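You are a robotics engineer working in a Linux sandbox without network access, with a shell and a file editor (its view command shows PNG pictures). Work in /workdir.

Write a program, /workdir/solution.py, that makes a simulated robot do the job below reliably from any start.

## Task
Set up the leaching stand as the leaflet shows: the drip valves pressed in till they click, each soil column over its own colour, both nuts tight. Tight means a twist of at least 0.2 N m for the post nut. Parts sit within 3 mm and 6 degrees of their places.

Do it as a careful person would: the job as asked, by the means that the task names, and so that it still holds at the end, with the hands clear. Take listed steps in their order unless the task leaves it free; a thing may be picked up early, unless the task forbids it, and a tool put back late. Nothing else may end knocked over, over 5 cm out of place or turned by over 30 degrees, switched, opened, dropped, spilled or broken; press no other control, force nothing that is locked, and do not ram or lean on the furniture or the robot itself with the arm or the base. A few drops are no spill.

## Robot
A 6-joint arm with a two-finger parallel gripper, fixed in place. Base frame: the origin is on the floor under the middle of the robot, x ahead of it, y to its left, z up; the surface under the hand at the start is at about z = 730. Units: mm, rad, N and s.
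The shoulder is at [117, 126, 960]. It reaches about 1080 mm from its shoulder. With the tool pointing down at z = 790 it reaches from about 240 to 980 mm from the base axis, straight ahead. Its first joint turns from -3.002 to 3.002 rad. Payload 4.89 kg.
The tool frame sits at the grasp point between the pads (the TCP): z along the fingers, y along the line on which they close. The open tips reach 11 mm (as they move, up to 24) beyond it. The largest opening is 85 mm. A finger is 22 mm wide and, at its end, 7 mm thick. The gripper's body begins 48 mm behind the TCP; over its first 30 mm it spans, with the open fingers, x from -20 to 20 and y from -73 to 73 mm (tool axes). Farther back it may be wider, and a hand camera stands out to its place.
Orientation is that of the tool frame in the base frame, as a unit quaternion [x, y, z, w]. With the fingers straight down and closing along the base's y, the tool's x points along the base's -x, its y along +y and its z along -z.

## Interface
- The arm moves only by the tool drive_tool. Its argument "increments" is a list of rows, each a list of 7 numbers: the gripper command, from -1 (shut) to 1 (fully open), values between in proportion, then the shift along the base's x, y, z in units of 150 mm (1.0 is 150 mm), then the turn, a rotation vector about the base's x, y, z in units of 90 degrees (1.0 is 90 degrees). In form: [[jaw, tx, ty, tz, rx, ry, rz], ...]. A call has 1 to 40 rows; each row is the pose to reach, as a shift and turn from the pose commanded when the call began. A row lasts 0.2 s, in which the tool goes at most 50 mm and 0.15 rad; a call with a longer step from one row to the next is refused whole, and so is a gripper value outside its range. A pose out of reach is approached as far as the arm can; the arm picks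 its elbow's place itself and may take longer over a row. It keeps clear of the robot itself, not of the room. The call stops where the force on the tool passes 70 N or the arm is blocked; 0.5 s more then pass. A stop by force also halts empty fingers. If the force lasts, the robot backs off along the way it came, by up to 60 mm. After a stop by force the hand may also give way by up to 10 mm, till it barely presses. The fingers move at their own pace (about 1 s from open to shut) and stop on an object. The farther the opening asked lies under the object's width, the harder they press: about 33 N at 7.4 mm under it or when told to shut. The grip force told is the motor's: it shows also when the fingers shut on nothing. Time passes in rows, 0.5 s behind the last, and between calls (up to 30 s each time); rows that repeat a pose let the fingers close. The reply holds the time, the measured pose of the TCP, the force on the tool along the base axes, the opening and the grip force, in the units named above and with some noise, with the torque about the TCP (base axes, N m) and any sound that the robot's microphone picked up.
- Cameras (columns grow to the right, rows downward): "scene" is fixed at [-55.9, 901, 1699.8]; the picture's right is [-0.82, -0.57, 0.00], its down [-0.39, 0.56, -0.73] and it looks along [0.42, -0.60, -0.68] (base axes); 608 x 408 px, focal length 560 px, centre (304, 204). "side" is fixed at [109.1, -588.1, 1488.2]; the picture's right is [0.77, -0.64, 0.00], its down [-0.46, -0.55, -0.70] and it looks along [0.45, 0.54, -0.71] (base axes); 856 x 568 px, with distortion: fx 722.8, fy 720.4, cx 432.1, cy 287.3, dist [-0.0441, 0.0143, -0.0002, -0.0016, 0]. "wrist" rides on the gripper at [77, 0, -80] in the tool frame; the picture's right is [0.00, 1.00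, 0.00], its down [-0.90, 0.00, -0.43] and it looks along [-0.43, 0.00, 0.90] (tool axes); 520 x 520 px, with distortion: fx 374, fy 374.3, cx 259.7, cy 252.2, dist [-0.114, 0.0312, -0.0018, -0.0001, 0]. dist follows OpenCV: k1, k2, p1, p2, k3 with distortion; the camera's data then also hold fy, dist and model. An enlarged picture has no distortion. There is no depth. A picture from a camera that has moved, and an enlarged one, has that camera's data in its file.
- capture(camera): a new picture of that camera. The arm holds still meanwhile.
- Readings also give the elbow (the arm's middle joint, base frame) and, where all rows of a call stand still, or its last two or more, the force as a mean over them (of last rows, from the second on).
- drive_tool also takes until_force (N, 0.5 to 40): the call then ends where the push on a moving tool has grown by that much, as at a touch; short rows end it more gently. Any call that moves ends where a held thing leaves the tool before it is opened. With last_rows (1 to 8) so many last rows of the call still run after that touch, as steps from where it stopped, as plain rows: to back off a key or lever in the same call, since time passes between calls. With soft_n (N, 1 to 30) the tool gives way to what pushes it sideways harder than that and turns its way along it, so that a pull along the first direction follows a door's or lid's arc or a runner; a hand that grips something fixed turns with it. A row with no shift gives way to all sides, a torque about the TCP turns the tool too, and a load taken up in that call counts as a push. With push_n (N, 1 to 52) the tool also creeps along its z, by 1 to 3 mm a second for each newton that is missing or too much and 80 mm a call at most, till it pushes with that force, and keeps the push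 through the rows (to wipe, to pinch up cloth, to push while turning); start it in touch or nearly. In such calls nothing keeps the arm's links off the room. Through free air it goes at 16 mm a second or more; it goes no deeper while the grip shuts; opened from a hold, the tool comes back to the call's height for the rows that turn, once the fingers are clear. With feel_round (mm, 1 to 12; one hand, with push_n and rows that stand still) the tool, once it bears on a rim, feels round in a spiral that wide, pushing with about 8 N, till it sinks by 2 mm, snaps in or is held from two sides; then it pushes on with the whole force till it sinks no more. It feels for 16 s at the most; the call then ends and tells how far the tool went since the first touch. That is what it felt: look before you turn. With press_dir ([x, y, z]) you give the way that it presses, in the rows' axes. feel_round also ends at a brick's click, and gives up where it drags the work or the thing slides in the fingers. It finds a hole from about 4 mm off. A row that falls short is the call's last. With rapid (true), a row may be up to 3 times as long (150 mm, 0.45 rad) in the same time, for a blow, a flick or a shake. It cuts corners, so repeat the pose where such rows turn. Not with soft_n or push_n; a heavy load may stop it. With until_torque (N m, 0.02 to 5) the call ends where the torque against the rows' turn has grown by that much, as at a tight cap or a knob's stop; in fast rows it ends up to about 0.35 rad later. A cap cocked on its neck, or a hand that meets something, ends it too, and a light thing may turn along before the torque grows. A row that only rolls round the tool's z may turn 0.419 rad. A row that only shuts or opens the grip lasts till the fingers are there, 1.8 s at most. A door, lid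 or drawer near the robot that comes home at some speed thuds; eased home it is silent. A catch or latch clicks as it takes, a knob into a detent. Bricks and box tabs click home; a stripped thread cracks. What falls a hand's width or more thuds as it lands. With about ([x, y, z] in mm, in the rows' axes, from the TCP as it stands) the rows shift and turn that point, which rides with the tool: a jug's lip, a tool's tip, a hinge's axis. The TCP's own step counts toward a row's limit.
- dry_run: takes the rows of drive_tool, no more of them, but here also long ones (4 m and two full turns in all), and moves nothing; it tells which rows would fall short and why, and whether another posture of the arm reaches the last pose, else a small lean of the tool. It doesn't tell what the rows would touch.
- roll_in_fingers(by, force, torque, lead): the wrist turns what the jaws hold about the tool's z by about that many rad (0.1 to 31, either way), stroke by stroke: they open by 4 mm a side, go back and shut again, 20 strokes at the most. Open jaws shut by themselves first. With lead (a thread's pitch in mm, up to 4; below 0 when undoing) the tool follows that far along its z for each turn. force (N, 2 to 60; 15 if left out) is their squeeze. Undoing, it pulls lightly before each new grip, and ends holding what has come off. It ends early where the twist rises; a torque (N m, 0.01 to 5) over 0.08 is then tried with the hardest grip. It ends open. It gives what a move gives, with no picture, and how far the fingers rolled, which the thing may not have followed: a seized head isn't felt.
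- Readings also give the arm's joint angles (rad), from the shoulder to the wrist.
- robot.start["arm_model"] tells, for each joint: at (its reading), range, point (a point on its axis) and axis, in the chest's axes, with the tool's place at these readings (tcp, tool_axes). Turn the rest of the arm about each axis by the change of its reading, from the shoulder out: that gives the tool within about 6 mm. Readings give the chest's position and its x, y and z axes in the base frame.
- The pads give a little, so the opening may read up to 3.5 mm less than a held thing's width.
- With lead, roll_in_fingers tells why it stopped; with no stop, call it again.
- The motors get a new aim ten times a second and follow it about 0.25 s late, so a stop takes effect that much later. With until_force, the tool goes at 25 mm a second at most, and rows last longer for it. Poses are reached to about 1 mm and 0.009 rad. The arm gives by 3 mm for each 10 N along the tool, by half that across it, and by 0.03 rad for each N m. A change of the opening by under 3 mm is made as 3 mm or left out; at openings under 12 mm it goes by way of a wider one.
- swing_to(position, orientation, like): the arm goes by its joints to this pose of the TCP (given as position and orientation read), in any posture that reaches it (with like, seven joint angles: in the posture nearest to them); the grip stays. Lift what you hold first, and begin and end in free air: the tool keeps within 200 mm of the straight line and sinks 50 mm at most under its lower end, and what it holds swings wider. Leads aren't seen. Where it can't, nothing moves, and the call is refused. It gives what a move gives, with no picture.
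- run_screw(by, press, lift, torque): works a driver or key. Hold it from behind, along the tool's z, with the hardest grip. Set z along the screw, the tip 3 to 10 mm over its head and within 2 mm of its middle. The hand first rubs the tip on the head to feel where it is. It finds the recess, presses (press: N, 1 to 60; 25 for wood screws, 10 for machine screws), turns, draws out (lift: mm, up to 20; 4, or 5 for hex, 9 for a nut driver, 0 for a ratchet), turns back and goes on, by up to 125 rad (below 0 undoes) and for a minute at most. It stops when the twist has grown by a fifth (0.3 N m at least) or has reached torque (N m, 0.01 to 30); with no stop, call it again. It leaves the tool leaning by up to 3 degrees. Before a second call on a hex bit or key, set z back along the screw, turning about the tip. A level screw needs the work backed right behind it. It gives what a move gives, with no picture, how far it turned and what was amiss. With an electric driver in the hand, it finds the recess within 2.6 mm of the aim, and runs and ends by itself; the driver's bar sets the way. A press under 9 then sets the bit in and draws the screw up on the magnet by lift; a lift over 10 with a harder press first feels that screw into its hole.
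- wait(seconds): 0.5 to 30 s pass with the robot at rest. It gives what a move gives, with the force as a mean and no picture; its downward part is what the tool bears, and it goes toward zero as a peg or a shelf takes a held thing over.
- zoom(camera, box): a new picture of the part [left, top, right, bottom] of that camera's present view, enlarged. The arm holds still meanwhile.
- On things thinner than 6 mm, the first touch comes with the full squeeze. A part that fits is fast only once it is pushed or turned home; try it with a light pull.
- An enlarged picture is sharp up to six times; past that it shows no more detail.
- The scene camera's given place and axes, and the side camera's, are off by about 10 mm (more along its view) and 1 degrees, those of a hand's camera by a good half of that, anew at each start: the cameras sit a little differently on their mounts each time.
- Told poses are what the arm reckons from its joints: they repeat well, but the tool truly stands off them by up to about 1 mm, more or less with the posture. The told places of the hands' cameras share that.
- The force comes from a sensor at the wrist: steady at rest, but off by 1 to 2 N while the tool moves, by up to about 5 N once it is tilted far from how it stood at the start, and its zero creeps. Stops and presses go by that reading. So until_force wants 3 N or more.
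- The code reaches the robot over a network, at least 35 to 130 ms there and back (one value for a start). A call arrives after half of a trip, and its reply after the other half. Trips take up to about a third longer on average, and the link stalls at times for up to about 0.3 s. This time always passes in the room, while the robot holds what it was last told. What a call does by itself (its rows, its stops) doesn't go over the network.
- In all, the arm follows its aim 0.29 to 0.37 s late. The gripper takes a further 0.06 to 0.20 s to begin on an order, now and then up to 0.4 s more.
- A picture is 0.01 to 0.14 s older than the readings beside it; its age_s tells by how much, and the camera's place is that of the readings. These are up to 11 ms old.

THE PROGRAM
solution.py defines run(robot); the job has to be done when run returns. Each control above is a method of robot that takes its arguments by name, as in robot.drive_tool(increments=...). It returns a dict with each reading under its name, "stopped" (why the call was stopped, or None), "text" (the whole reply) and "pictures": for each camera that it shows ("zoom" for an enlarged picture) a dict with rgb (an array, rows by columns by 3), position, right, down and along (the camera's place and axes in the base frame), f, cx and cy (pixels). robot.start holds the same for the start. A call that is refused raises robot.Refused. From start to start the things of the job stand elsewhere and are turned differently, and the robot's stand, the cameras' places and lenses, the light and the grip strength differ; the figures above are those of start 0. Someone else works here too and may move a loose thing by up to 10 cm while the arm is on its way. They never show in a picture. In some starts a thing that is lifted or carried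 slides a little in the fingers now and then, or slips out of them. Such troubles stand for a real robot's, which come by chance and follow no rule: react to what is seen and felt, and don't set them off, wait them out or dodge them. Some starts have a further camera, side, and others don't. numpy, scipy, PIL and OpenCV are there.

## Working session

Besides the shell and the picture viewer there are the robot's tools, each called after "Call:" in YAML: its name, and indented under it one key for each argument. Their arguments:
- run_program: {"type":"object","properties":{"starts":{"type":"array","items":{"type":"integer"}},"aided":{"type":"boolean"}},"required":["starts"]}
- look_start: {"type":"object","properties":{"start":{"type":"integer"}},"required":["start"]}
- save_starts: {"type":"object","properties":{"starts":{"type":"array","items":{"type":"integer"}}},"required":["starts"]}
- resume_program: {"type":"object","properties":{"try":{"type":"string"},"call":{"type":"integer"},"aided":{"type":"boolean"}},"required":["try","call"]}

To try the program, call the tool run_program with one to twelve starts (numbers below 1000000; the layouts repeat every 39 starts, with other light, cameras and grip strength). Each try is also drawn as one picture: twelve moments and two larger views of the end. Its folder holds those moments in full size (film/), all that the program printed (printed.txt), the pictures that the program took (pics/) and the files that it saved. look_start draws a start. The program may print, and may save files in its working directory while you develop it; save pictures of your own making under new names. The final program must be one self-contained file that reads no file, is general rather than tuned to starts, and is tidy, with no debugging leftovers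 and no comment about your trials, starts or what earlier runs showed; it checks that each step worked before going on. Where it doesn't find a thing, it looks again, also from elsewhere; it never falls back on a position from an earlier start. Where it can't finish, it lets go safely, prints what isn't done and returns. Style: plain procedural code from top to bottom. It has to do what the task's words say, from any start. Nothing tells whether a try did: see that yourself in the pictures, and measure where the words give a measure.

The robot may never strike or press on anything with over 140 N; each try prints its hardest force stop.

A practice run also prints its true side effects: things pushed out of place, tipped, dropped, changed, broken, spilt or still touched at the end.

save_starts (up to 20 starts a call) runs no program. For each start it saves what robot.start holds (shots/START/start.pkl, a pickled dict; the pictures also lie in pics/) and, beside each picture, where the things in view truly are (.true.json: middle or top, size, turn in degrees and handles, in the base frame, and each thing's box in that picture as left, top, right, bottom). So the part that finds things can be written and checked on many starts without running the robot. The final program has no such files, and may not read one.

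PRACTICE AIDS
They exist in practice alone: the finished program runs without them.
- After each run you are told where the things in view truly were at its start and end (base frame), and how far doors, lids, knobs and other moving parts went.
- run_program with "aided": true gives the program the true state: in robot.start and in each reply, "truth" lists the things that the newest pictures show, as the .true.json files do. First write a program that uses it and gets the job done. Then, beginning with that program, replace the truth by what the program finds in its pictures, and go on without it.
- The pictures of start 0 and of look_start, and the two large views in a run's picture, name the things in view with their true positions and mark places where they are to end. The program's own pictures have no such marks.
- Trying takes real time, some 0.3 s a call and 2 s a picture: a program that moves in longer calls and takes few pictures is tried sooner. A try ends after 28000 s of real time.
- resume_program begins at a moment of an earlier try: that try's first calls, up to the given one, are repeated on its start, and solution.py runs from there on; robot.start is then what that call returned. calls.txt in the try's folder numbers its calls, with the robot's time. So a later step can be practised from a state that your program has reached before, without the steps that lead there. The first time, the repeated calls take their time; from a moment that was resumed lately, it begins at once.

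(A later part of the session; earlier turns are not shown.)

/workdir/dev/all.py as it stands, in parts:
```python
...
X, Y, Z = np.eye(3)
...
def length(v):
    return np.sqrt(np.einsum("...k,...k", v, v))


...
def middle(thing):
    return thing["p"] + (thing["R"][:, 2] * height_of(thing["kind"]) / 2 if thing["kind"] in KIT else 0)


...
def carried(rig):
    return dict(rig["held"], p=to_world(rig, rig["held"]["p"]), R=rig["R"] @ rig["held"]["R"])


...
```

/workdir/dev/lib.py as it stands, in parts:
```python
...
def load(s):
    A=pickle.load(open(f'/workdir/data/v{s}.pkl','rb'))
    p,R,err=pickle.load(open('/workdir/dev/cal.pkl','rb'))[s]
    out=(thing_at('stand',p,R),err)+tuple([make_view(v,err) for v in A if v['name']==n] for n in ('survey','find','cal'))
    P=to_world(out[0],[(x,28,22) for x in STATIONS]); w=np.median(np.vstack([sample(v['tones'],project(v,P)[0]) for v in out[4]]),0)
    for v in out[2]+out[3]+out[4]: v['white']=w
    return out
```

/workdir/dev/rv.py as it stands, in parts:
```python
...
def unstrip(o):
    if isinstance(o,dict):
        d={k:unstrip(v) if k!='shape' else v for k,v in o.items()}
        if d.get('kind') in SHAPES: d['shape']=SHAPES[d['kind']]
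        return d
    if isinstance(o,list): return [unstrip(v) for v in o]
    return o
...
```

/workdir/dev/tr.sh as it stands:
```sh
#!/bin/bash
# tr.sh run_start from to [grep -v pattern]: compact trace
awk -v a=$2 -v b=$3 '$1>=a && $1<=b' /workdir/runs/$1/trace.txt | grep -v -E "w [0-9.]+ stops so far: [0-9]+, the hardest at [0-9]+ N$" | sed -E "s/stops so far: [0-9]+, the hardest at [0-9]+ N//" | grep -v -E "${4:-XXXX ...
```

Call:
run_program:
  starts: [0,1,6,14,16,17,20,21,22,9]
  aided: true

```text
start 0: the program ran to its end; ended at 2896 s after 1297 calls; force stops 0; side effects: none; picture: runs/019_start0/film.png
truly, at the start (base frame, mm): leaching stand middle [531.0, 67.0, 807.0], turned 29.0 degrees; collecting vial middle [465.0, 316.0, 765.0], turned 14.0 degrees; collecting vial middle [537.0, 319.0, 765.0], turned 46.0 degrees; collecting vial middle [743.0, 344.0, 745.0], turned 96.0 degrees; collecting vial middle [618.0, 275.0, 765.0], turned -165.0 degrees; valve bar middle [543.0, 409.0, 751.0], turned 2.0 degrees; guide bar middle [541.0, 479.0, 750.0], turned 2.0 degrees; red soil column middle [526.0, -317.0, 779.0], turned 156.0 degrees; reservoir cup middle [447.0, -221.0, 758.0], turned -97.0 degrees; yellow soil column middle [446.0, -286.0, 779.0], turned -135.0 degrees; reservoir cup middle [694.0, -200.0, 758.0], turned 84.0 degrees; green soil column middle [618.0, -144.0, 779.0], turned 90.0 degrees; reservoir cup middle [559.0, -166.0, 758.0], turned 163.0 degrees; blue soil column middle [704.0, -155.0, 772.0], turned 160.0 degrees; reservoir cup middle [671.0, -393.0, 747.0], turned 5.0 degrees; drip valve middle [708.0, -287.0, 741.0], turned 71.0 degrees
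truly, at the end (base frame, mm): leaching stand middle [531.0, 67.0, 807.0], turned 29.0 degrees; collecting vial middle [555.0, 80.0, 766.0], turned 53.0 degrees; collecting vial middle [459.0, 27.0, 766.0], turned 94.0 degrees; collecting vial middle [603.0, 108.0, 766.0], turned 89.0 degrees; collecting vial middle [506.0, 53.0, 766.0], turned 55.0 degrees; valve bar middle [531.0, 67.0, 808.0], turned 29.0 degrees; guide bar middle [531.0, 68.0, 870.0], turned -151.0 degrees; red soil column middle [459.0, 28.0, 873.0], turned -15.0 degrees; reservoir cup middle [555.0, 81.0, 925.0], turned -87.0 degrees; yellow soil column middle [507.0, 55.0, 873.0], turned 54.0 degrees; reservoir cup middle [507.0, 54.0, 925.0], turned -87.0 degrees; green soil column middle [555.0, 81.0, 873.0], turned -80.0 degrees; reservoir cup middle [458.0, 28.0, 925.0], turned 172.0 degrees; blue soil column middle [603.0, 107.0, 873.0], turned 11.0 degrees; reservoir cup middle [603.0, 108.0, 925.0], turned -4.0 degrees; drip valve middle [459.0, 27.0, 819.0], turned -56.0 degrees
The stand is set up.
calls 1297 sim 2895.9 real 4237 cpu 324

start 1: the program ran to its end; ended at 2679 s after 1151 calls; force stops 0; side effects: none; picture: runs/019_start1/film.png
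truly, at the start (base frame, mm): leaching stand middle [563.0, -18.0, 807.0], turned -136.0 degrees; collecting vial middle [423.0, 186.0, 765.0], turned 162.0 degrees; collecting vial middle [556.0, 214.0, 765.0], turned 47.0 degrees; collecting vial middle [620.0, 252.0, 765.0], turned 43.0 degrees; collecting vial middle [731.0, 256.0, 745.0], turned -92.0 degrees; valve bar middle [533.0, 315.0, 751.0], turned 0.0 degrees; guide bar middle [533.0, 385.0, 750.0], turned 0.0 degrees; red soil column middle [692.0, -316.0, 779.0], turned -26.0 degrees; reservoir cup middle [580.0, -212.0, 758.0], turned -90.0 degrees; yellow soil column middle [390.0, -239.0, 772.0], turned 78.0 degrees; reservoir cup middle [477.0, -269.0, 758.0], turned -74.0 degrees; green soil column middle [709.0, -189.0, 772.0], turned -8.0 degrees; reservoir cup middle [474.0, -337.0, 758.0], turned -116.0 degrees; blue soil column middle [451.0, -395.0, 779.0], turned 100.0 degrees; reservoir cup middle [403.0, -365.0, 758.0], turned -99.0 degrees; drip valve middle [641.0, -293.0, 748.0], turned 3.0 degrees
truly, at the end (base frame, mm): leaching stand middle [563.0, -18.0, 807.0], turned -136.0 degrees; collecting vial middle [583.0, 2.0, 766.0], turned -114.0 degrees; collecting vial middle [543.0, -38.0, 766.0], turned 132.0 degrees; collecting vial middle [504.0, -75.0, 766.0], turned 101.0 degrees; collecting vial middle [623.0, 40.0, 766.0], turned -4.0 degrees; valve bar middle [564.0, -18.0, 808.0], turned -136.0 degrees; guide bar middle [564.0, -18.0, 870.0], turned 44.0 degrees; red soil column middle [623.0, 39.0, 873.0], turned 51.0 degrees; reservoir cup middle [624.0, 39.0, 925.0], turned -6.0 degrees; yellow soil column middle [583.0, 1.0, 873.0], turned 162.0 degrees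; reservoir cup middle [545.0, -38.0, 925.0], turned -171.0 degrees; green soil column middle [544.0, -37.0, 873.0], turned -110.0 degrees; reservoir cup middle [583.0, 0.0, 925.0], turned 150.0 degrees; blue soil column middle [505.0, -76.0, 873.0], turned 4.0 degrees; reservoir cup middle [504.0, -75.0, 925.0], turned 164.0 degrees; drip valve middle [505.0, -76.0, 819.0], turned -71.0 degrees
The stand is set up.
calls 1151 sim 2679.2 real 4116 cpu 331

start 6: the program ran to its end; ended at 1998 s after 870 calls; force stops 0; side effects: none; picture: runs/019_start6/film.png
truly, at the start (base frame, mm): leaching stand middle [578.0, 6.0, 807.0], turned 132.0 degrees; collecting vial middle [466.0, 256.0, 765.0], turned 119.0 degrees; collecting vial middle [606.0, 243.0, 765.0], turned -166.0 degrees; collecting vial middle [643.0, 295.0, 765.0], turned -134.0 degrees; collecting vial middle [537.0, 288.0, 765.0], turned -157.0 degrees; valve bar middle [611.0, 359.0, 751.0], turned -5.0 degrees; guide bar middle [616.0, 429.0, 750.0], turned -5.0 degrees; red soil column middle [460.0, -355.0, 779.0], turned 107.0 degrees; reservoir cup middle [451.0, -148.0, 748.0], turned 7.0 degrees; yellow soil column middle [595.0, -469.0, 742.0], turned 173.0 degrees; reservoir cup middle [419.0, -415.0, 749.0], turned -63.0 degrees; green soil column middle [637.0, -275.0, 779.0], turned -60.0 degrees; reservoir cup middle [789.0, -184.0, 748.0], turned 87.0 degrees; blue soil column middle [635.0, -190.0, 779.0], turned -176.0 degrees; reservoir cup middle [652.0, -431.0, 750.0], turned 16.0 degrees; drip valve middle [528.0, -290.0, 748.0], turned 173.0 degrees
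truly, at the end (base frame, mm): leaching stand middle [588.0, -14.0, 807.0], turned 138.0 degrees; collecting vial middle [608.0, -33.0, 766.0], turned 168.0 degrees; collecting vial middle [526.0, 41.0, 766.0], turned 132.0 degrees; collecting vial middle [568.0, 4.0, 766.0], turned -52.0 degrees; collecting vial middle [649.0, -69.0, 766.0], turned -43.0 degrees; valve bar middle [589.0, -15.0, 850.0], turned -42.0 degrees; guide bar middle [616.0, 429.0, 750.0], turned -5.0 degrees; red soil column middle [460.0, -355.0, 779.0], turned 107.0 degrees; reservoir cup middle [451.0, -148.0, 748.0], turned 7.0 degrees; yellow soil column middle [595.0, -469.0, 742.0], turned 173.0 degrees; reservoir cup middle [419.0, -415.0, 749.0], turned -63.0 degrees; green soil column middle [608.0, 259.0, 750.0], turned -112.0 degrees; reservoir cup middle [789.0, -184.0, 748.0], turned 87.0 degrees; blue soil column middle [635.0, -190.0, 779.0], turned -176.0 degrees; reservoir cup middle [652.0, -431.0, 750.0], turned 16.0 degrees; drip valve middle [651.0, -70.0, 848.0], turned 59.0 degrees
Stopped: dev patience. Not fitted: valve, valve, guide bar, nut, nut, column, column, column, column, cup, cup, cup, cup.
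calls 870 sim 1998.2 real 3077 cpu 388

start 14: the program ran to its end; ended at 1428 s after 662 calls; force stops 0; side effects: none; picture: runs/019_start14/film.png
truly, at the start (base frame, mm): leaching stand middle [693.0, 112.0, 807.0], turned -6.0 degrees; collecting vial middle [595.0, 340.0, 765.0], turned 46.0 degrees; collecting vial middle [800.0, 328.0, 765.0], turned -115.0 degrees; collecting vial middle [665.0, 358.0, 765.0], turned -3.0 degrees; collecting vial middle [656.0, 222.0, 745.0], turned -178.0 degrees; valve bar middle [696.0, 406.0, 751.0], turned 0.0 degrees; guide bar middle [696.0, 476.0, 750.0], turned 0.0 degrees; red soil column middle [858.0, -212.0, 772.0], turned -39.0 degrees; reservoir cup middle [526.0, -211.0, 749.0], turned 156.0 degrees; yellow soil column middle [599.0, -277.0, 779.0], turned 123.0 degrees; reservoir cup middle [723.0, -232.0, 758.0], turned -93.0 degrees; green soil column middle [757.0, -122.0, 772.0], turned -80.0 degrees; reservoir cup middle [735.0, -295.0, 758.0], turned 161.0 degrees; blue soil column middle [855.0, -134.0, 772.0], turned -37.0 degrees; reservoir cup middle [719.0, -368.0, 758.0], turned -126.0 degrees; drip valve middle [557.0, -159.0, 748.0], turned 8.0 degrees
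truly, at the end (base frame, mm): leaching stand middle [705.0, 96.0, 807.0], turned 1.0 degrees; collecting vial middle [677.0, 96.0, 766.0], turned 136.0 degrees; collecting vial middle [622.0, 95.0, 766.0], turned -94.0 degrees; collecting vial middle [732.0, 97.0, 766.0], turned 58.0 degrees; collecting vial middle [787.0, 98.0, 766.0], turned -179.0 degrees; valve bar middle [707.0, 96.0, 850.0], turned 1.0 degrees; guide bar middle [696.0, 476.0, 750.0], turned 0.0 degrees; red soil column middle [858.0, -212.0, 772.0], turned -39.0 degrees; reservoir cup middle [526.0, -211.0, 749.0], turned 156.0 degrees; yellow soil column middle [599.0, -277.0, 779.0], turned 123.0 degrees; reservoir cup middle [723.0, -232.0, 758.0], turned -93.0 degrees; green soil column middle [757.0, -122.0, 772.0], turned -80.0 degrees; reservoir cup middle [735.0, -295.0, 758.0], turned 161.0 degrees; blue soil column middle [855.0, -134.0, 772.0], turned -37.0 degrees; reservoir cup middle [719.0, -368.0, 758.0], turned -126.0 degrees; drip valve middle [627.0, 94.0, 873.0], turned 106.0 degrees
Stopped: dev patience. Not fitted: valve, valve, valve, guide bar, nut, nut, column, column, column, column, cup, cup, cup, cup.
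calls 662 sim 1427.8 real 2461 cpu 303

start 16: the program ran to its end; ended at 2024 s after 843 calls; force stops 0; side effects: none; picture: runs/019_start16/film.png
truly, at the start (base frame, mm): leaching stand middle [582.0, 90.0, 807.0], turned -7.0 degrees; collecting vial middle [522.0, 344.0, 765.0], turned -148.0 degrees; collecting vial middle [749.0, 274.0, 758.0], turned 75.0 degrees; collecting vial middle [599.0, 272.0, 744.0], turned 7.0 degrees; collecting vial middle [693.0, 374.0, 765.0], turned 45.0 degrees; valve bar middle [591.0, 450.0, 751.0], turned 10.0 degrees; guide bar middle [578.0, 518.0, 750.0], turned 10.0 degrees; red soil column middle [702.0, -328.0, 772.0], turned -122.0 degrees; reservoir cup middle [487.0, -89.0, 758.0], turned -96.0 degrees; yellow soil column middle [757.0, -117.0, 772.0], turned 89.0 degrees; reservoir cup middle [500.0, -329.0, 750.0], turned -139.0 degrees; green soil column middle [734.0, -219.0, 779.0], turned -89.0 degrees; reservoir cup middle [588.0, -153.0, 758.0], turned 152.0 degrees; blue soil column middle [461.0, -201.0, 779.0], turned -152.0 degrees; reservoir cup middle [592.0, -344.0, 748.0], turned 0.0 degrees; drip valve middle [716.0, -160.0, 748.0], turned -179.0 degrees
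truly, at the end (base frame, mm): leaching stand middle [582.0, 90.0, 807.0], turned -7.0 degrees; collecting vial middle [554.0, 94.0, 766.0], turned -25.0 degrees; collecting vial middle [500.0, 101.0, 766.0], turned 46.0 degrees; collecting vial middle [663.0, 80.0, 766.0], turned 96.0 degrees; collecting vial middle [609.0, 87.0, 766.0], turned 167.0 degrees; valve bar middle [582.0, 90.0, 808.0], turned -7.0 degrees; guide bar middle [578.0, 518.0, 750.0], turned 10.0 degrees; red soil column middle [702.0, -328.0, 772.0], turned -122.0 degrees; reservoir cup middle [487.0, -89.0, 758.0], turned -96.0 degrees; yellow soil column middle [656.0, 239.0, 742.0], turned 155.0 degrees; reservoir cup middle [500.0, -329.0, 750.0], turned -139.0 degrees; green soil column middle [554.0, 354.0, 750.0], turned -147.0 degrees; reservoir cup middle [587.0, -153.0, 758.0], turned 152.0 degrees; blue soil column middle [461.0, -201.0, 779.0], turned -152.0 degrees; reservoir cup middle [592.0, -344.0, 748.0], turned 0.0 degrees; drip valve middle [1031.0, -195.0, 740.0], turned 175.0 degrees
Stopped: dev patience. Not fitted: valve, guide bar, nut, nut, column, column, column, column, cup, cup, cup, cup.
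calls 843 sim 2024.0 real 3147 cpu 503

start 17: the simulator could not run this start; take another

start 20: the program ran to its end; ended at 2006 s after 852 calls; force stops 0; side effects: none; picture: runs/019_start20/film.png
truly, at the start (base frame, mm): leaching stand middle [535.0, 86.0, 807.0], turned 47.0 degrees; collecting vial middle [547.0, 290.0, 765.0], turned -123.0 degrees; collecting vial middle [613.0, 366.0, 765.0], turned 164.0 degrees; collecting vial middle [488.0, 237.0, 744.0], turned -1.0 degrees; collecting vial middle [701.0, 313.0, 765.0], turned 106.0 degrees; valve bar middle [553.0, 423.0, 751.0], turned 1.0 degrees; guide bar middle [552.0, 493.0, 750.0], turned 1.0 degrees; red soil column middle [708.0, -88.0, 772.0], turned 44.0 degrees; reservoir cup middle [458.0, -231.0, 758.0], turned -152.0 degrees; yellow soil column middle [544.0, -217.0, 779.0], turned -82.0 degrees; reservoir cup middle [611.0, -151.0, 758.0], turned -138.0 degrees; green soil column middle [674.0, -308.0, 779.0], turned 8.0 degrees; reservoir cup middle [412.0, -130.0, 758.0], turned -16.0 degrees; blue soil column middle [480.0, -101.0, 779.0], turned 108.0 degrees; reservoir cup middle [556.0, -291.0, 758.0], turned -164.0 degrees; drip valve middle [491.0, -373.0, 740.0], turned 71.0 degrees
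truly, at the end (base frame, mm): leaching stand middle [534.0, 87.0, 807.0], turned 46.0 degrees; collecting vial middle [515.0, 66.0, 766.0], turned 73.0 degrees; collecting vial middle [477.0, 27.0, 766.0], turned -162.0 degrees; collecting vial middle [590.0, 147.0, 766.0], turned -58.0 degrees; collecting vial middle [553.0, 107.0, 766.0], turned -47.0 degrees; valve bar middle [534.0, 87.0, 808.0], turned 46.0 degrees; guide bar middle [533.0, 86.0, 870.0], turned 46.0 degrees; red soil column middle [708.0, -88.0, 772.0], turned 44.0 degrees; reservoir cup middle [458.0, -231.0, 758.0], turned -152.0 degrees; yellow soil column middle [544.0, -217.0, 779.0], turned -82.0 degrees; reservoir cup middle [611.0, -151.0, 758.0], turned -138.0 degrees; green soil column middle [674.0, -308.0, 779.0], turned 8.0 degrees; reservoir cup middle [412.0, -130.0, 758.0], turned -16.0 degrees; blue soil column middle [480.0, -101.0, 779.0], turned 108.0 degrees; reservoir cup middle [556.0, -291.0, 758.0], turned -164.0 degrees; drip valve middle [591.0, 147.0, 819.0], turned -78.0 degrees
Stopped: dev patience. Not fitted: nut, column, column, column, column, cup, cup, cup, cup.
calls 852 sim 2005.6 real 3198 cpu 304

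start 21: the simulator could not run this start; take another

start 22: the simulator could not run this start; take another

start 9: the simulator could not run this start; take another
```

```bash
cd /workdir; cat /tmp/t7.txt | cut -c1-200; ls runs | grep 019; for s in 17 21 22 9; do ls runs/019_start$s 2>/dev/null | wc -l; tail -n 2 runs/019_start$s/trace.txt; done; df -h /workdir | tail -1; du -sh runs; free -m
```

```text
0 fx .27 1 | .46 .49 .52 .51 .38 .69 .73 32 4
1 fx .38 0 | .54 .63 .67 .46 .46 .81 .79 17 4
2 fx .36 2 | .54 .60 .65 .60 .42 .84 .85 19 4
3 fx .38 6 | .53 .61 .62 .59 .50 .79 .67 25 4
4 fx .36 4 | .54 .46 .61 .55 .44 .72 .66 34 4
5 fx .41 -5 | .59 .55 .64 .62 .52 .83 .85 26 4
6 fx .32 -4 | .52 .55 .56 .61 .50 .80 .84 27 4
7 fx .36 -4 | .49 .59 .60 .58 .40 .76 .79 167 4
8 fx .27 -1 | .46 .42 .52 .50 .48 .66 .65 643 4
9 fx .33 -1 | .42 .48 .55 .55 .28 .75 .79 43 4
10 fx .36 -8 | .55 .58 .65 .62 .48 .84 .76 28 4
11 fx .28 9 | .41 .51 .40 .51 .27 BAD(vial [550 300 749] 105) .67 .64 50 4
12 fx .39 0 | .41 .53 .61 .55 .50 .71 .74 29 4
13 fx .37 -2 | .48 .58 .57 .57 .35 BAD(vial [478 154 745] 87) .82 .80 27 4
14 fx .31 0 | .50 .56 .57 .44 .44 .75 .68 18 4
15 fx .39 8 | .49 .57 .66 .61 .47 .84 .82 17 4
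16 fx .39 10 | .53 .57 .63 .58 .40 .81 .83 20 4
17 fx .30 1 | .44 .52 .58 .56 .43 SHORTvial .75 .76 51 4
18 fx .42 5 | .59 .58 .69 .62 .35 BAD(vial [494 128 747] 93) .80 .82 38 4
19 fx .38 -1 | .47 .55 .57 .53 .42 .76 .78 74 4
20 fx .37 1 | .56 .50 .63 .55 .43 .78 .79 730 4
21 fx .42 1 | .57 .54 .66 .64 .52 .84 .84 30 4
22 fx .35 -3 | .37 .49 .52 .60 .44 .75 .73 32 4
23 fx .34 -3 | .44 .50 .56 .48 .38 .74 .69 33 4
24 fx .33 -1 | .39 .33 .47 .44 .38 .57 .57 34 4
25 fx .29 0 | .51 .51 .61 .59 .49 .73 .77 26 4

019_start0
019_start1
019_start14
019_start16
019_start17
019_start20
019_start21
019_start22
019_start6
019_start9
42
  30    42  stand [536.7   1.7 729.9] [   0.   -0. -104.] s0.61 err [ 2.3 -0.6 -5. ] [-9.  -1.7 -7.5] [5.  0.  0.1]
  30    42  survey 
42
  30    42  stand [756.   47.2 730. ] [ -0.    0.  158.1] s0.71 err [ 0.1 -0.5 10.4] [-0.2 -2.1 -0.1] [5.1 0.  0. ]
  30    42  survey 
42
  31    46  stand [675.1  -6.4 730. ] [  -0.    -0.  -145.5] s0.62 err [ 0.3 -1.4 -2.8] [ 2.8 -0.2  1.5] [5.  0.1 0.1]
  31    46  survey 
42
  30    42  stand [681.3  46.8 729.9] [ -0.  -0. -42.] s0.61 err [-1.1 -1.5 -0.4] [ 0.8  2.8 11.8] [5.  0.  0.1]
  30    42  survey 
/dev/vda        252G  7.8G   74G  10% /
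5.3G	runs
               total        used        free      shared  buff/cache   available
Mem:            3984         354        3309          13         559        3629
Swap:              0           0           0
```

```bash
cd /workdir && grep -n "fit_one" runs/019_start6/trace.txt | head -30; dev/tr.sh 019_start6 300 560 | head -120 | cut -c1-200
```

```text
24: 114   129  fit_one  vial
36: 152   238  fit_one  vial
48: 190   315  fit_one  vial
60: 231   398  fit_one  vial
72: 273   476  fit_one  valve bar
86: 316   561  fit_one  valve
98: 341   671  fit_one  valve
133: 424   864  fit_one  valve
152: 478   973  fit_one  valve
164: 504  1079  fit_one  valve
187: 565  1206  fit_one  valve
197: 595  1290  fit_one  valve
209: 622  1388  fit_one  valve
230: 701  1539  fit_one  valve
240: 733  1629  fit_one  valve
255: 770  1766  fit_one  valve
265: 803  1848  fit_one  valve
288: 849  1961  fit_one  valve
304 . [578.4 5.5 823.4] F [1.4 -.8 1.7] w 36.0 stop
306 . [578.4 5.6 823.4] F [1.3 -.5 1.4] w 36.0 stop
306 lower short 5.1 [578.3 5.9 818.3]
307 load d [-.1 0 -.1] rot -.1 s0.85 T[-.4 .4 -.1]
307 insert -> True
309 finish_seat valve bar .0
316 seat valve bar .0 [.1 -.3 .2] tilt .0 s0.82 T[-.5 .4 -.2]
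316 fit_one valve
322 confirm <valve [496.8 -302. 748.2] ax[-1 100 0] m0.69 s0.69>
322 make_room valve 
322 shift_aside valve 
322 pick valve {c8.4 p[493.2 -290 767.9] tilt45 o27}
330 pick -> True
330 put_down 
334 load d [.5 0 .4] rot 4.8 s0.65 T-
337 . [618.9 257.1 769.3] F [2. -1.1 2.8] w 20.1 stop
339 . [619. 257. 769.3] F [1.6 -1.3 2.6] w 20.1 stop
339 lower short 8.4 [618.8 257.2 760.9]
341 shift_aside -> True
341 fit_one valve
349 confirm <valve [610.8 262.8 747.9] ax[93 -37 -1] m0.72 s0.72>
349 pick valve {c1.3 p[621.3 258.6 767.2] tilt30 o38}
358 pick -> True
362 load d [0 0 0] rot -.0 s0.57 T-
362 insert {c1.9 p[647.5 -43.1 838.8] tilt60 o34}
364 load d [-.3 0 -.2] rot -.4 s0.60 T-
364 fit valve bar d [.4 -.5 0] rot [0 0 0] s0.73
366 . [647.7 -43.3 841.6] F [2.2 -2.9 1.4] w 19.5 stop
368 . [647.8 -43.3 841.1] F [2.6 -3.1 1.9] w 19.5 stop
370 . [647.9 -43.1 840.9] F [2.5 -3.2 1.5] w 19.5 stop
370 lower short 4.4 [647.8 -43.7 836.5]
371 load d [-4.5 0 5.1] rot -6.3 s0.64 T-
371 insert -> False
371 relocate_stand 
385 fit stand d [.2 -.1 0] rot [0 0 0] s0.54
388 load d [0 0 0] rot .1 s0.60 T-
388 insert {c1.5 p[636.9 -31.6 840] tilt53 o34}
393 load d [-.1 0 0] rot -.1 s0.64 T-
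393 fit valve bar d [-.3 0 .1] rot [0 0 0] s0.70
398 . [636.4 -31. 848.4] F [2.2 -2.2 -1.4] w 19.5 stop
400 . [636.4 -30.9 848.4] F [2.2 -2.7 -1.5] w 19.5 stop
400 lower short 10.4 [636.6 -31.6 838.]
401 . [636.8 -30.5 847.] F [1.4 -1.3 5.5] w 19.1 the tool went since the first touch: [.7, .2, -1.3]
402 . [636.6 -30.5 847.1] F [2.2 -1.9 -1.3] w 19.1 stop
404 . [636.6 -30.4 847.2] F [1.8 -1.7 -1.7] w 19.1 stop
404 lower short 9.2 [636.8 -30.5 838.]
404 insert -> False
408 load d [-3.8 0 2.4] rot 11.7 s0.45 T-
408 put_down 
412 load d [7. 0 -6.8] rot 4.5 s0.60 T-
415 load d [-.1 0 -.1] rot .1 s0.60 T-
420 . [615.6 258.7 767.6] F [1.3 -.9 1.8] w 19.1 stop
422 . [615.6 258.7 767.6] F [1.3 -.8 1.8] w 19.1 stop
422 lower short 5.8 [615.7 259. 761.8]
424 fit_one valve
431 confirm <valve [608.2 262.2 747.6] ax[93 -37 -1] m0.73 s0.73>
431 pick valve {c1.3 p[618.7 258. 766.9] tilt30 o38}
438 pick -> True
442 load d [-.1 0 0] rot .8 s0.65 T-
442 insert {c1.8 p[563.2 45.5 838.6] tilt59 o34}
447 load d [.3 0 .2] rot .3 s0.66 T-
447 fit valve bar d [.3 -.2 .1] rot [0 0 0] s0.63
449 . [563.5 45.5 841.7] F [1.3 -2.6 -.6] w 19.1 stop
451 . [563.3 45.5 840.4] F [1.4 -2.3 -.4] w 19.1 stop
453 . [563.4 45.4 839.3] F [2.3 -2.6 -4.1] w 19.1 stop
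456 load d [-.2 0 -.2] rot -.5 s0.67 T-
456 insert -> True
458 finish_seat valve 27.5
458 press_valve 27.5
462 . [559.9 26.2 869.6] F [.9 .3 .3] w .0 stop
470 . [560.1 26.4 863.9] F [-1.1 .7 15.4] w .0 heard: snap
470 press_valve -> True
478 seat valve 27.5 [-.4 .5 -.2] tilt 1.2 s0.64 T-
478 fit_one valve
485 confirm <valve [528.3 -290.5 747.9] ax[14 99 -2] m0.62 s0.62 T[-.3 .5 .1]>
485 make_room valve 
485 shift_aside valve 
485 pick valve {c3.0 p[528.1 -292.1 765.1] tilt1 o38}
492 pick -> True
492 put_down 
497 load d [0 0 0] rot 3.4 s0.69 T[0 0 .3]
500 . [608. 261.5 765.9] F [.3 -.3 .7] w 19.5 stop
502 . [607.9 261.5 765.9] F [.1 -.6 .9] w 19.5 stop
502 lower short 8.1 [608.2 261.7 757.8]
504 shift_aside -> True
504 fit_one valve
511 confirm <valve [607.3 258.3 748.] ax[93 -38 -1] m0.69 s0.69 T[-.3 -.3 0]>
511 pick valve {c1.3 p[617.8 254. 767.3] tilt30 o38}
520 pick -> True
524 load d [.2 0 .2] rot 1.0 s0.62 T[-.6 .3 .2]
524 insert {c1.8 p[639.8 -36.4 838.3] tilt60 o34}
526 load d [-2. 0 2.4] rot -1.5 s0.64 T[.9 2.9 -.5]
526 fit valve bar d [-.4 .1 -.2] rot [0 0 0] s0.73
531 . [640.3 -34.5 845.7] F [2.7 -1.8 -.8] w 19.1 stop
533 . [640.3 -34.4 845.7] F [2.4 -2.2 -1.1] w 19.1 stop
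533 lower short 9.6 [640.3 -33.7 836.1]
534 . [641.6 -35.3 839.7] F [.2 -4.2 5.3] w 19.1 the tool went since the first touch: [1.1, -.9, -5.8] | stopped in row 3: it sank and bears again, or is held from two sides; the commanded pose is now
535 . [641.6 -35.2 839.8] F [2.4 -2.8 -.2] w 19.1 stop
537 . [641.6 -35.2 839.9] F [2. -2.7 -.8] w 19.1 stop
537 lower short 3.8 [641.6 -35.3 836.1]
538 load d [-.5 0 -.4] rot -5.8 s0.66 T[.4 2.2 0]
538 insert -> True
540 finish_seat valve -82.5
540 press_valve -82.5
546 . [632.6 -55.7 874.7] F [1.2 .2 -.1] w .0 stop
557 . [632.5 -56.1 863.8] F [-3.7 -1.2 15.6] w .0 heard: snap
557 press_valve -> True
```

```bash
cd /workdir && dev/tr.sh 019_start6 558 900 | head -120 | cut -c1-170
```

```text
565 seat valve -82.5 [.5 .8 0] tilt 1.3 s0.62 T[.1 -.4 .1]
565 fit_one valve
573 confirm <valve [682.1 -311.7 747.7] ax[-33 94 -1] m0.67 s0.67>
573 make_room valve 
573 shift_aside valve 
573 shift_aside -> False
573 push <valve [682.1 -311.7 747.7] ax[-33 94 -1] m0.67 s0.67> {c-.3 p[724.8 -328.7 757.1] tilt0 o70}
582 search_near [689.1 -331.5 747.8]
595 confirm LOST <valve [682.1 -311.7 747.7] ax[-33 94 -1] m0.67 s0.67>
595 new <valve [680.6 -304.7 747.1] ax[-32 95 -1] m0.66 s0.66>
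595 missing {} cpu 1
595 fit_one valve
601 confirm <valve [757.7 -347. 745.4] ax[90 22 -39] m0.69 s0.69>
601 make_room valve 
601 shift_aside valve 
601 pick valve {c0.9 p[765.9 -345. 762.6] tilt7 o31}
608 pick -> True
608 put_down 
614 load d [.3 0 .2] rot 2.5 s0.64 T-
618 . [610.4 260.1 767.3] F [.1 -.3 -.5] w 19.5 stop
620 . [610.4 260.1 767.3] F [0 -.2 -.4] w 19.5 stop
620 lower short 8.3 [610.5 260.3 759.]
622 shift_aside -> True
622 fit_one valve
629 confirm <valve [608.8 263.3 748.1] ax[93 -37 -1] m0.67 s0.67>
629 pick valve {c1.3 p[619.5 259. 767.4] tilt30 o38}
637 pick -> True
641 load d [.3 0 .2] rot .1 s0.54 T-
641 insert {c1.9 p[606. 2.2 838.] tilt60 o34}
646 load d [-.1 0 -.1] rot -.2 s0.65 T-
646 fit valve bar d [-.3 .2 0] rot [0 0 0] s0.71
651 . [606. 2.2 843.] F [2.9 -2.6 -.8] w 19.5 stop
653 . [606. 2.2 843.] F [2.5 -2.9 -1.4] w 19.5 stop
653 lower short 7.0 [605.6 2.3 836.]
654 . [606.1 1.6 835.4] F [2.1 -1.9 4.5] w 19.5 the tool went since the first touch: [.5, -.5, -5.0] | stopped in row 3: it sank and bears again, or is held from two side
656 load d [-4.4 0 3.9] rot -7.2 s0.59 T-
656 insert -> False
656 relocate_stand 
658 . [634.5 7.2 912.8] F [2. -1.7 .6] w .0 stopped in row 16: the held thing left the tool; the commanded pose is now the measured one
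658 TRAVEL FAILED [634.5 7.2 912.8] [693.1 20 967.3] 27.999999999999993
670 fit stand d [-2.2 2.2 0] rot [0 0 .7] s0.10
688 fit stand d [.4 -.6 0] rot [0 0 .1] s0.44
689 search_near [701.2 -27.8 968.]
701 missing {'valve': 1} cpu 1
701 fit_one valve
708 confirm <valve [680.4 -304.7 747.7] ax[-32 95 0] m0.66 s0.66>
708 make_room valve 
708 shift_aside valve 
708 shift_aside -> False
708 push <valve [680.4 -304.7 747.7] ax[-32 95 0] m0.66 s0.66> {c-2.0 p[719.3 -336.3 757.2] tilt0 o70}
720 search_near [687.1 -324.6 747.7]
733 confirm LOST <valve [680.4 -304.7 747.7] ax[-32 95 0] m0.66 s0.66>
733 new <valve [683. -295.6 747.5] ax[-13 99 0] m0.63 s0.63>
733 missing {'valve': 1} cpu 2
733 fit_one valve
740 confirm <valve [682.8 -295.9 747.4] ax[-13 99 1] m0.63 s0.63>
740 make_room valve 
740 shift_aside valve 
740 shift_aside -> False
746 confirm <column [637.4 -274.7 779.3] ax[0 0 100] m0.56 s0.56 T[-.4 -.3 -.3]>
746 shift_aside column 
746 pick column {c2.5 p[620.2 -274.7 813.4] tilt59 o42}
758 pick -> True
758 put_down 
764 load d [-.3 0 -.3] rot .3 s0.67 T[.3 .3 -.3]
766 . [640.5 248.7 766.] F [1.1 -.9 2.9] w 24.1 stop
768 . [640.5 248.7 766.] F [1.1 -.9 2.7] w 24.1 stop
768 lower short 8.0 [640.6 248.4 758.]
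770 shift_aside -> True
770 fit_one valve
777 confirm <valve [682.7 -295.4 747.1] ax[-12 99 -1] m0.66 s0.66>
777 make_room valve 
777 shift_aside valve 
777 shift_aside -> False
777 push <valve [682.7 -295.4 747.1] ax[-12 99 -1] m0.66 s0.66> {c-2.7 p[704.9 -272.4 762.6] tilt0 o41}
789 search_near [685.2 -316.3 747.2]
803 confirm LOST <valve [682.7 -295.4 747.1] ax[-12 99 -1] m0.66 s0.66>
803 new <valve [663. -291.1 746.8] ax[62 78 1] m0.66 s0.66>
803 missing {'valve': 1} cpu 2
803 fit_one valve
810 confirm <valve [663. -291.1 747.5] ax[63 78 -1] m0.67 s0.67>
810 pick valve {c3.3 p[670.1 -282.2 766.8] tilt30 o38}
819 pick -> True
823 load d [-2. 0 2.7] rot -.4 s0.65 T-
823 insert {c1.8 p[599.1 -53.2 838.8] tilt59 o34}
824 . [599.6 -51.2 921.4] F [-2.2 1. 0] w 19.1 stop
824 SETTLE FAILED [599.1 -53.2 853.3] [599.6 -51.2 921.4]
824 insert -> False
824 relocate_stand 
836 fit stand d [0 .2 0] rot [0 0 0] s0.41
840 load d [-.2 0 -.2] rot -.2 s0.71 T-
840 insert {c1.8 p[602.8 -54.1 838.6] tilt59 o34}
841 . [598.8 -51.7 907.4] F [-5.8 1.1 1.8] w 19.1 stop
841 SETTLE FAILED [602.8 -54.1 853.1] [598.8 -51.7 907.4]
841 insert -> False
842 TRAVEL FAILED [600.5 -55.9 904.2] [602.8 -54.1 838.6] 59.119410144899604
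842 put_down 
843 TRAVEL FAILED [605.8 -55.2 954.7] [686. 122.2 762.3] 30.880586256537264
845 . [605.2 -56. 914.9] F [-1.4 .9 1.3] w 20.1 stop
847 . [605.2 -56.1 915.4] F [-1.7 1.2 .9] w 20.1 stop
847 lower short 185.4 [605.8 -55.2 730]
848 . [605.3 -55.9 915.6] F [-1.5 1.3 .5] w 32.3 heard: thud
849 fit_one valve
856 confirm LOST <valve [610.1 -34.5 904.1] ax[-1 1 100] m0.67 s0.71>
856 search_near [610.3 -34.7 883.1]
868 new <valve [585.4 -159.7 740.5] ax[-27 -92 28] m0.60 s0.60>
868 missing {'valve': 1} cpu 4
```

View /workdir/runs/019_start6/film.png

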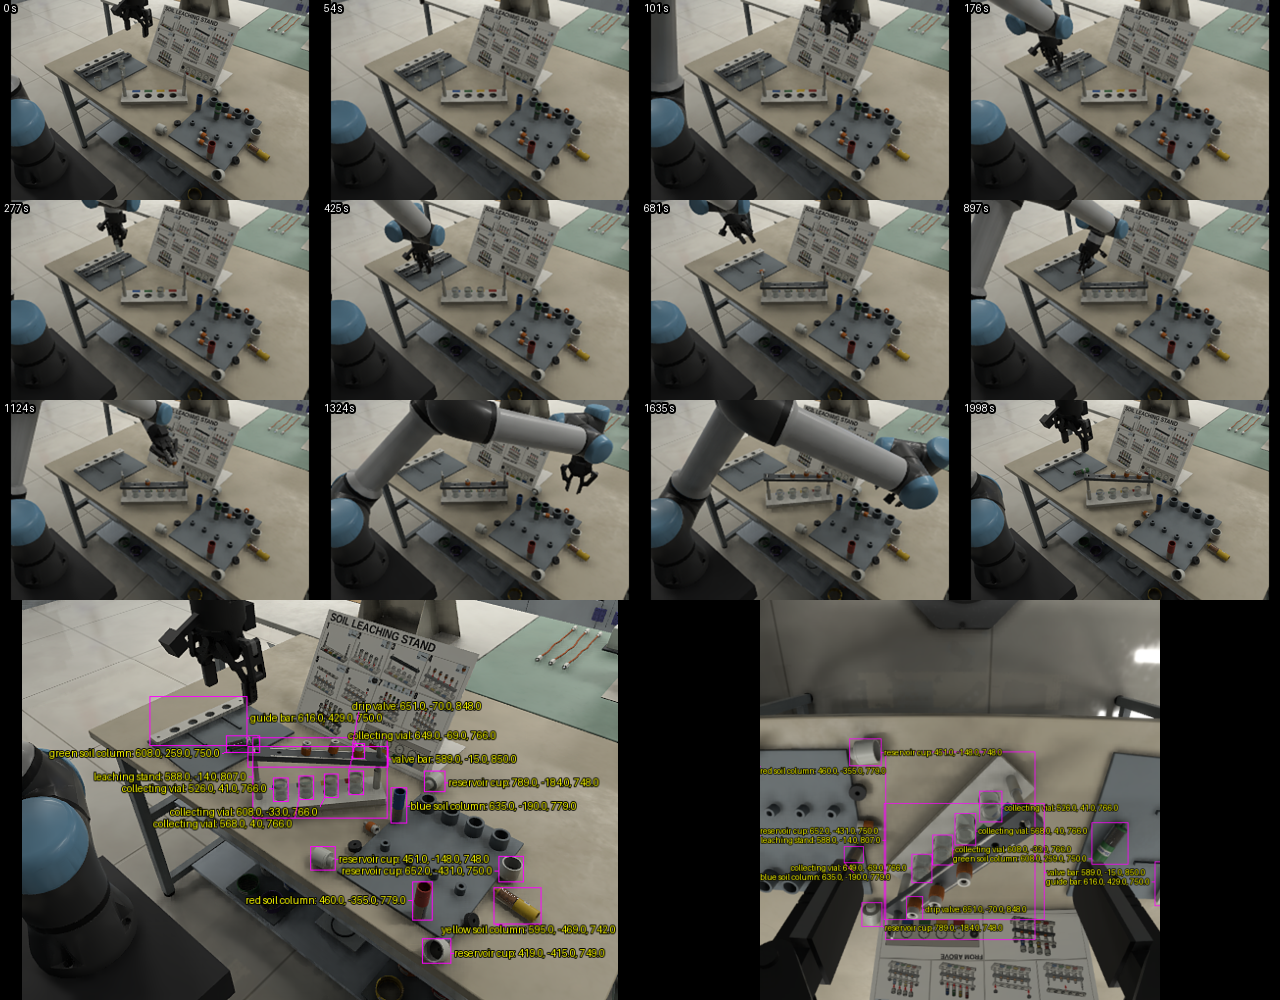

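```bash
cd /workdir/dev && C=3 S=0.8 python rv.py 019_start6 364 371 447 456 646 656
```

```text
(no output)
```

View /workdir/pics/m.png

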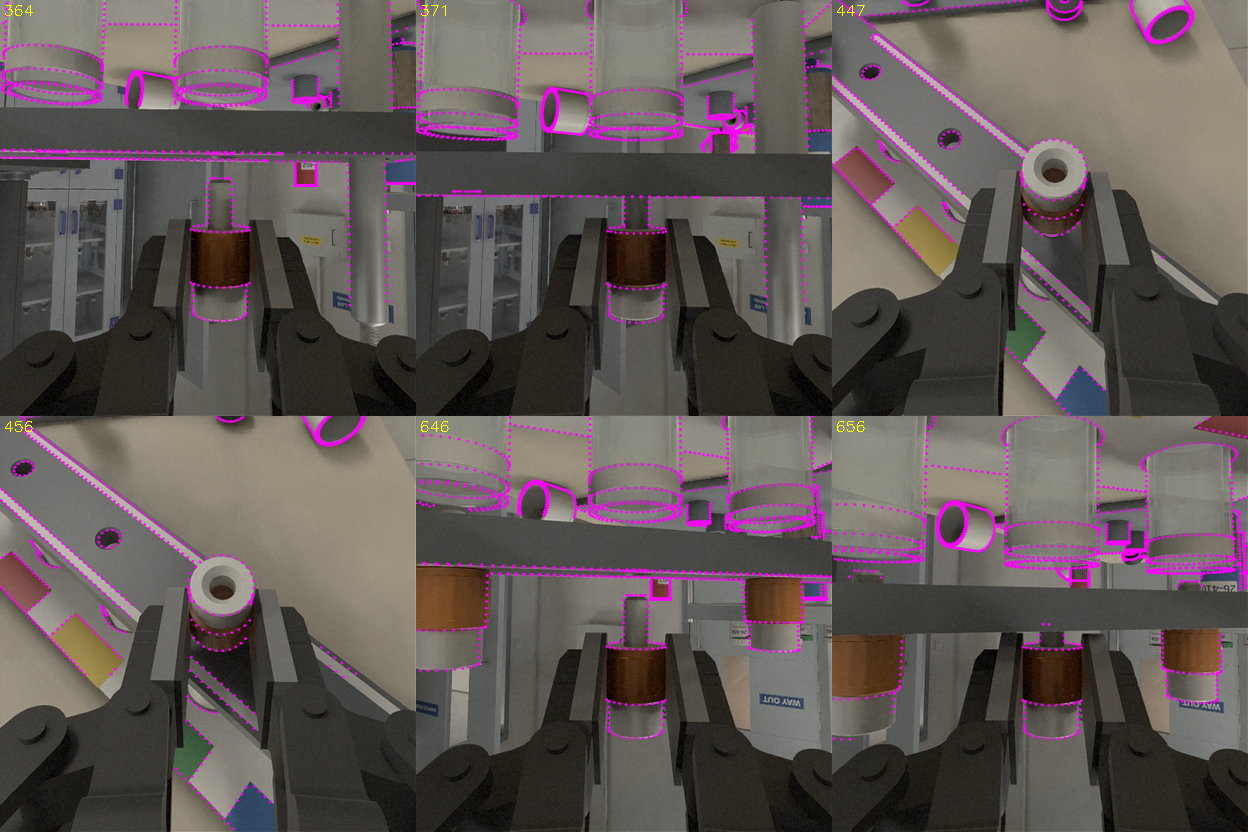

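```bash
cd /workdir/dev && cat > t21.py <<'E'
from rv import *
import re
# true in-hand pose changes (tool axes) against the pose reckoned before each look
for run in sorted(glob.glob('/workdir/runs/01[89]_start*')):
    for f in sorted(glob.glob(run+'/v*.pkl')):
        d=unstrip(pickle.load(open(f,'rb'))); r=d['rig']
        if not r['held'] or not d['truth']: continue
        c=carried(r); T=d['truth']; T=T['things'] if isinstance(T,dict) else T
        e=[np.array(t['centre'])-middle(c) for t in T if t['name'].endswith(c['kind'])]
        if not e: continue
        e=min(e,key=length)
        if 2.2<length(e)<25: print(run[-11:],f[-8:-4],c['kind'],'true d(tool)',np.round(e@r['R'],1),'gravity(tool)',np.round(-Z@r['R'],1),'axis',np.round(r['held']['R'][:,2],1))
E
python t21.py | head -70
```

```text
/018_start1 0606 vial true d(tool) [-0.8  0.4  7.7] gravity(tool) [-0. -0.  1.] axis [1. 0. 0.]
18_start102 0189 vial true d(tool) [-2.1  0.5  2.3] gravity(tool) [-0. -0.  1.] axis [ 0. -0. -1.]
18_start102 0193 vial true d(tool) [-6.5 -0.   6.9] gravity(tool) [-0.  -0.5  0.9] axis [ 0.1  0.  -1. ]
18_start102 0196 vial true d(tool) [-7.5 -0.1  7.8] gravity(tool) [-0.   0.5  0.9] axis [ 0.1  0.  -1. ]
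18_start102 0199 vial true d(tool) [-7.2 -0.5  7.2] gravity(tool) [ 0. -0.  1.] axis [ 0.1  0.  -1. ]
18_start102 0202 vial true d(tool) [-7.1 -0.3  7.4] gravity(tool) [-0.   0.5  0.9] axis [ 0.1  0.  -1. ]
18_start102 0206 vial true d(tool) [-7.6  0.4  7.8] gravity(tool) [-0.1 -0.   1. ] axis [ 0.1  0.  -1. ]
018_start16 0378 valve bar true d(tool) [-1.5  0.   3.7] gravity(tool) [-0.   0.5  0.9] axis [ 0.  0. -1.]
018_start16 0381 valve bar true d(tool) [-1.9 -0.1  3.6] gravity(tool) [-0. -0.  1.] axis [ 0.  0. -1.]
018_start16 0384 valve bar true d(tool) [-1.3  0.   3.3] gravity(tool) [0.  0.5 0.9] axis [ 0.  0. -1.]
018_start16 0387 valve bar true d(tool) [-1.7  0.4  3.7] gravity(tool) [-0. -0.  1.] axis [ 0.  0. -1.]
018_start16 0498 valve bar true d(tool) [-1.8  0.5  5. ] gravity(tool) [0.  0.5 0.9] axis [-0.  0. -1.]
018_start16 0501 valve bar true d(tool) [-1.8  0.1  4.9] gravity(tool) [-0. -0.  1.] axis [-0.  0. -1.]
018_start16 0504 valve bar true d(tool) [-2.1 -0.1  5.1] gravity(tool) [-0.   0.5  0.9] axis [-0.  0. -1.]
018_start16 0507 valve bar true d(tool) [-1.6 -0.4  4.8] gravity(tool) [-0. -0.  1.] axis [-0.  0. -1.]
018_start16 0587 valve bar true d(tool) [-0.7 -0.1  2.5] gravity(tool) [0.  0.5 0.9] axis [ 0.  0. -1.]
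018_start16 0590 valve bar true d(tool) [-0.6 -0.4  2.5] gravity(tool) [-0. -0.  1.] axis [ 0.  0. -1.]
018_start16 0658 valve bar true d(tool) [-0.8  0.3  3.7] gravity(tool) [ 0.  -0.5  0.9] axis [ 0.  0. -1.]
018_start16 0661 valve bar true d(tool) [-1.3  0.1  3.6] gravity(tool) [-0.   0.5  0.9] axis [ 0.  0. -1.]
018_start16 0664 valve bar true d(tool) [-1.   0.3  4.1] gravity(tool) [0. 0. 1.] axis [ 0.  0. -1.]
018_start16 0667 valve bar true d(tool) [-1.6 -0.3  3.7] gravity(tool) [0.  0.5 0.9] axis [ 0.  0. -1.]
018_start16 0670 valve bar true d(tool) [-1.  -0.6  3.7] gravity(tool) [-0.  0.  1.] axis [ 0.  0. -1.]
018_start16 0738 valve bar true d(tool) [-1.4 -0.4  4.7] gravity(tool) [ 0. -0.  1.] axis [-0. -0. -1.]
018_start16 0858 valve bar true d(tool) [-0.9 -0.2  2.6] gravity(tool) [0.  0.5 0.9] axis [-0.  0. -1.]
018_start16 0861 valve bar true d(tool) [-0.7  0.6  2.9] gravity(tool) [ 0. -0.  1.] axis [-0.  0. -1.]
018_start16 0864 valve bar true d(tool) [-0.5  0.5  3. ] gravity(tool) [-0.   0.5  0.9] axis [-0.  0. -1.]
018_start16 0867 valve bar true d(tool) [-0.5  0.1  2.4] gravity(tool) [ 0. -0.  1.] axis [-0.  0. -1.]
018_start16 1091 valve bar true d(tool) [-1.2  0.5  5. ] gravity(tool) [0.  0.5 0.9] axis [ 0.  0. -1.]
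018_start16 1094 valve bar true d(tool) [-0.6 -0.1  4.8] gravity(tool) [-0. -0.  1.] axis [ 0.  0. -1.]
018_start16 1262 valve bar true d(tool) [-0.7 -0.1  2.2] gravity(tool) [-0.  0.  1.] axis [ 0.  0. -1.]
018_start16 1282 valve bar true d(tool) [ 1.4  0.3 -1.8] gravity(tool) [ 0.  -0.5  0.9] axis [ 0. -0. -1.]
018_start17 0591 valve bar true d(tool) [-0.   0.3  6.3] gravity(tool) [-0.   0.5  0.9] axis [ 0.  0. -1.]
018_start17 0595 valve bar true d(tool) [ 0.7 -0.7  5.7] gravity(tool) [-0.  0.  1.] axis [ 0.  0. -1.]
018_start17 0937 valve bar true d(tool) [ 0.1 -0.6  2.6] gravity(tool) [ 0.  -0.5  0.9] axis [-0. -0. -1.]
018_start17 0940 valve bar true d(tool) [-0.6 -0.2  2.4] gravity(tool) [0. 0. 1.] axis [-0. -0. -1.]
018_start17 0943 valve bar true d(tool) [-0.1  0.2  2.4] gravity(tool) [-0.   0.5  0.9] axis [-0. -0. -1.]
018_start17 0946 valve bar true d(tool) [-0.5 -0.   2.5] gravity(tool) [0. 0. 1.] axis [-0. -0. -1.]
018_start17 1158 valve bar true d(tool) [-0.8 -0.4  3.9] gravity(tool) [ 0. -0.  1.] axis [ 0. -0. -1.]
018_start17 1209 valve bar true d(tool) [-0.5 -0.1  2.9] gravity(tool) [-0. -0.  1.] axis [ 0. -0. -1.]
018_start17 1410 valve bar true d(tool) [-1.1 -0.1  4.9] gravity(tool) [0. 0. 1.] axis [ 0. -0. -1.]
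018_start20 0234 vial true d(tool) [-5.3  0.1  5.2] gravity(tool) [-0.  -0.5  0.9] axis [-0. -0. -1.]
018_start20 0237 vial true d(tool) [-4.9  0.8  4.9] gravity(tool) [0.  0.5 0.9] axis [-0. -0. -1.]
018_start20 0240 vial true d(tool) [-5.5  0.6  4.9] gravity(tool) [-0.  0.  1.] axis [-0. -0. -1.]
018_start20 0243 vial true d(tool) [-5.2  0.1  5.4] gravity(tool) [-0.   0.5  0.9] axis [-0. -0. -1.]
018_start20 0246 vial true d(tool) [-5.4 -0.3  5.1] gravity(tool) [0. 0. 1.] axis [-0. -0. -1.]
018_start21 0376 valve bar true d(tool) [1.2 0.1 5.2] gravity(tool) [ 0. -0.  1.] axis [ 0.  0. -1.]
018_start21 0549 valve bar true d(tool) [ 0.3 -0.3  3.4] gravity(tool) [-0.  -0.5  0.9] axis [ 0.  0. -1.]
018_start21 0552 valve bar true d(tool) [ 1.  -0.5  4.2] gravity(tool) [ 0. -0.  1.] axis [ 0.  0. -1.]
018_start21 0561 valve bar true d(tool) [ 1.5  0.1 -1.7] gravity(tool) [-0. -0.  1.] axis [ 0.  0. -1.]
018_start21 0598 valve bar true d(tool) [ 1.2 -0.7  3.5] gravity(tool) [ 0.  -0.5  0.9] axis [ 0.  0. -1.]
018_start21 0601 valve bar true d(tool) [ 1.2 -0.5  3.2] gravity(tool) [-0. -0.  1.] axis [ 0.  0. -1.]
018_start21 0604 valve bar true d(tool) [ 0.8 -0.6  3.5] gravity(tool) [-0.  -0.5  0.9] axis [ 0.  0. -1.]
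018_start21 0607 valve bar true d(tool) [1.3 0.2 3.6] gravity(tool) [-0. -0.  1.] axis [ 0.  0. -1.]
018_start21 0719 valve bar true d(tool) [-0.3  0.3  4.2] gravity(tool) [-0.  0.  1.] axis [ 0.  0. -1.]
018_start21 0728 valve bar true d(tool) [ 1.8 -0.7 -1.7] gravity(tool) [-0. -0.  1.] axis [ 0.  0. -1.]
018_start21 0889 valve bar true d(tool) [ 0.8 -0.6  5.1] gravity(tool) [ 0. -0.  1.] axis [ 0.  0. -1.]
018_start21 0893 valve bar true d(tool) [ 1.6 -0.5 -1.7] gravity(tool) [-0.  0.  1.] axis [ 0.  0. -1.]
018_start21 0911 valve bar true d(tool) [ 2.1 -0.2 -1.6] gravity(tool) [-0.   0.5  0.9] axis [ 0.  0. -1.]
018_start21 0923 valve bar true d(tool) [ 1.5 -0.1 -1.8] gravity(tool) [-0.  0.  1.] axis [ 0.  0. -1.]
018_start21 0932 valve bar true d(tool) [ 1.1 -0.5 -1.9] gravity(tool) [-0.  0.  1.] axis [ 0.  0. -1.]
018_start21 0994 valve bar true d(tool) [ 0.4 -0.3  3.6] gravity(tool) [-0.   0.5  0.9] axis [ 0.  0. -1.]
018_start21 0997 valve bar true d(tool) [0.3 0.2 3.7] gravity(tool) [ 0.  -0.5  0.9] axis [ 0.  0. -1.]
018_start21 1000 valve bar true d(tool) [ 1.  -0.1  3.8] gravity(tool) [-0.  0.  1.] axis [ 0.  0. -1.]
018_start21 1003 valve bar true d(tool) [ 0.3 -0.1  3.5] gravity(tool) [-0.  -0.5  0.9] axis [ 0.  0. -1.]
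018_start21 1006 valve bar true d(tool) [ 0.7 -0.6  3.9] gravity(tool) [-0.  0.  1.] axis [ 0.  0. -1.]
018_start21 1053 valve bar true d(tool) [ 1.1 -0.3  4.5] gravity(tool) [0.  0.5 0.9] axis [ 0.  0. -1.]
018_start21 1056 valve bar true d(tool) [-0.  -0.2  4.9] gravity(tool) [-0.  -0.5  0.9] axis [ 0.  0. -1.]
018_start21 1059 valve bar true d(tool) [0.3 0.4 5. ] gravity(tool) [0. 0. 1.] axis [ 0.  0. -1.]
018_start21 1062 valve bar true d(tool) [-0.2  0.3  4.5] gravity(tool) [ 0.  -0.5  0.9] axis [ 0.  0. -1.]
018_start21 1065 valve bar true d(tool) [0.6 0.1 4.4] gravity(tool) [0. 0. 1.] axis [ 0.  0. -1.]Exception ignored on flushing sys.stdout:
BrokenPipeError: [Errno 32] Broken pipe
```

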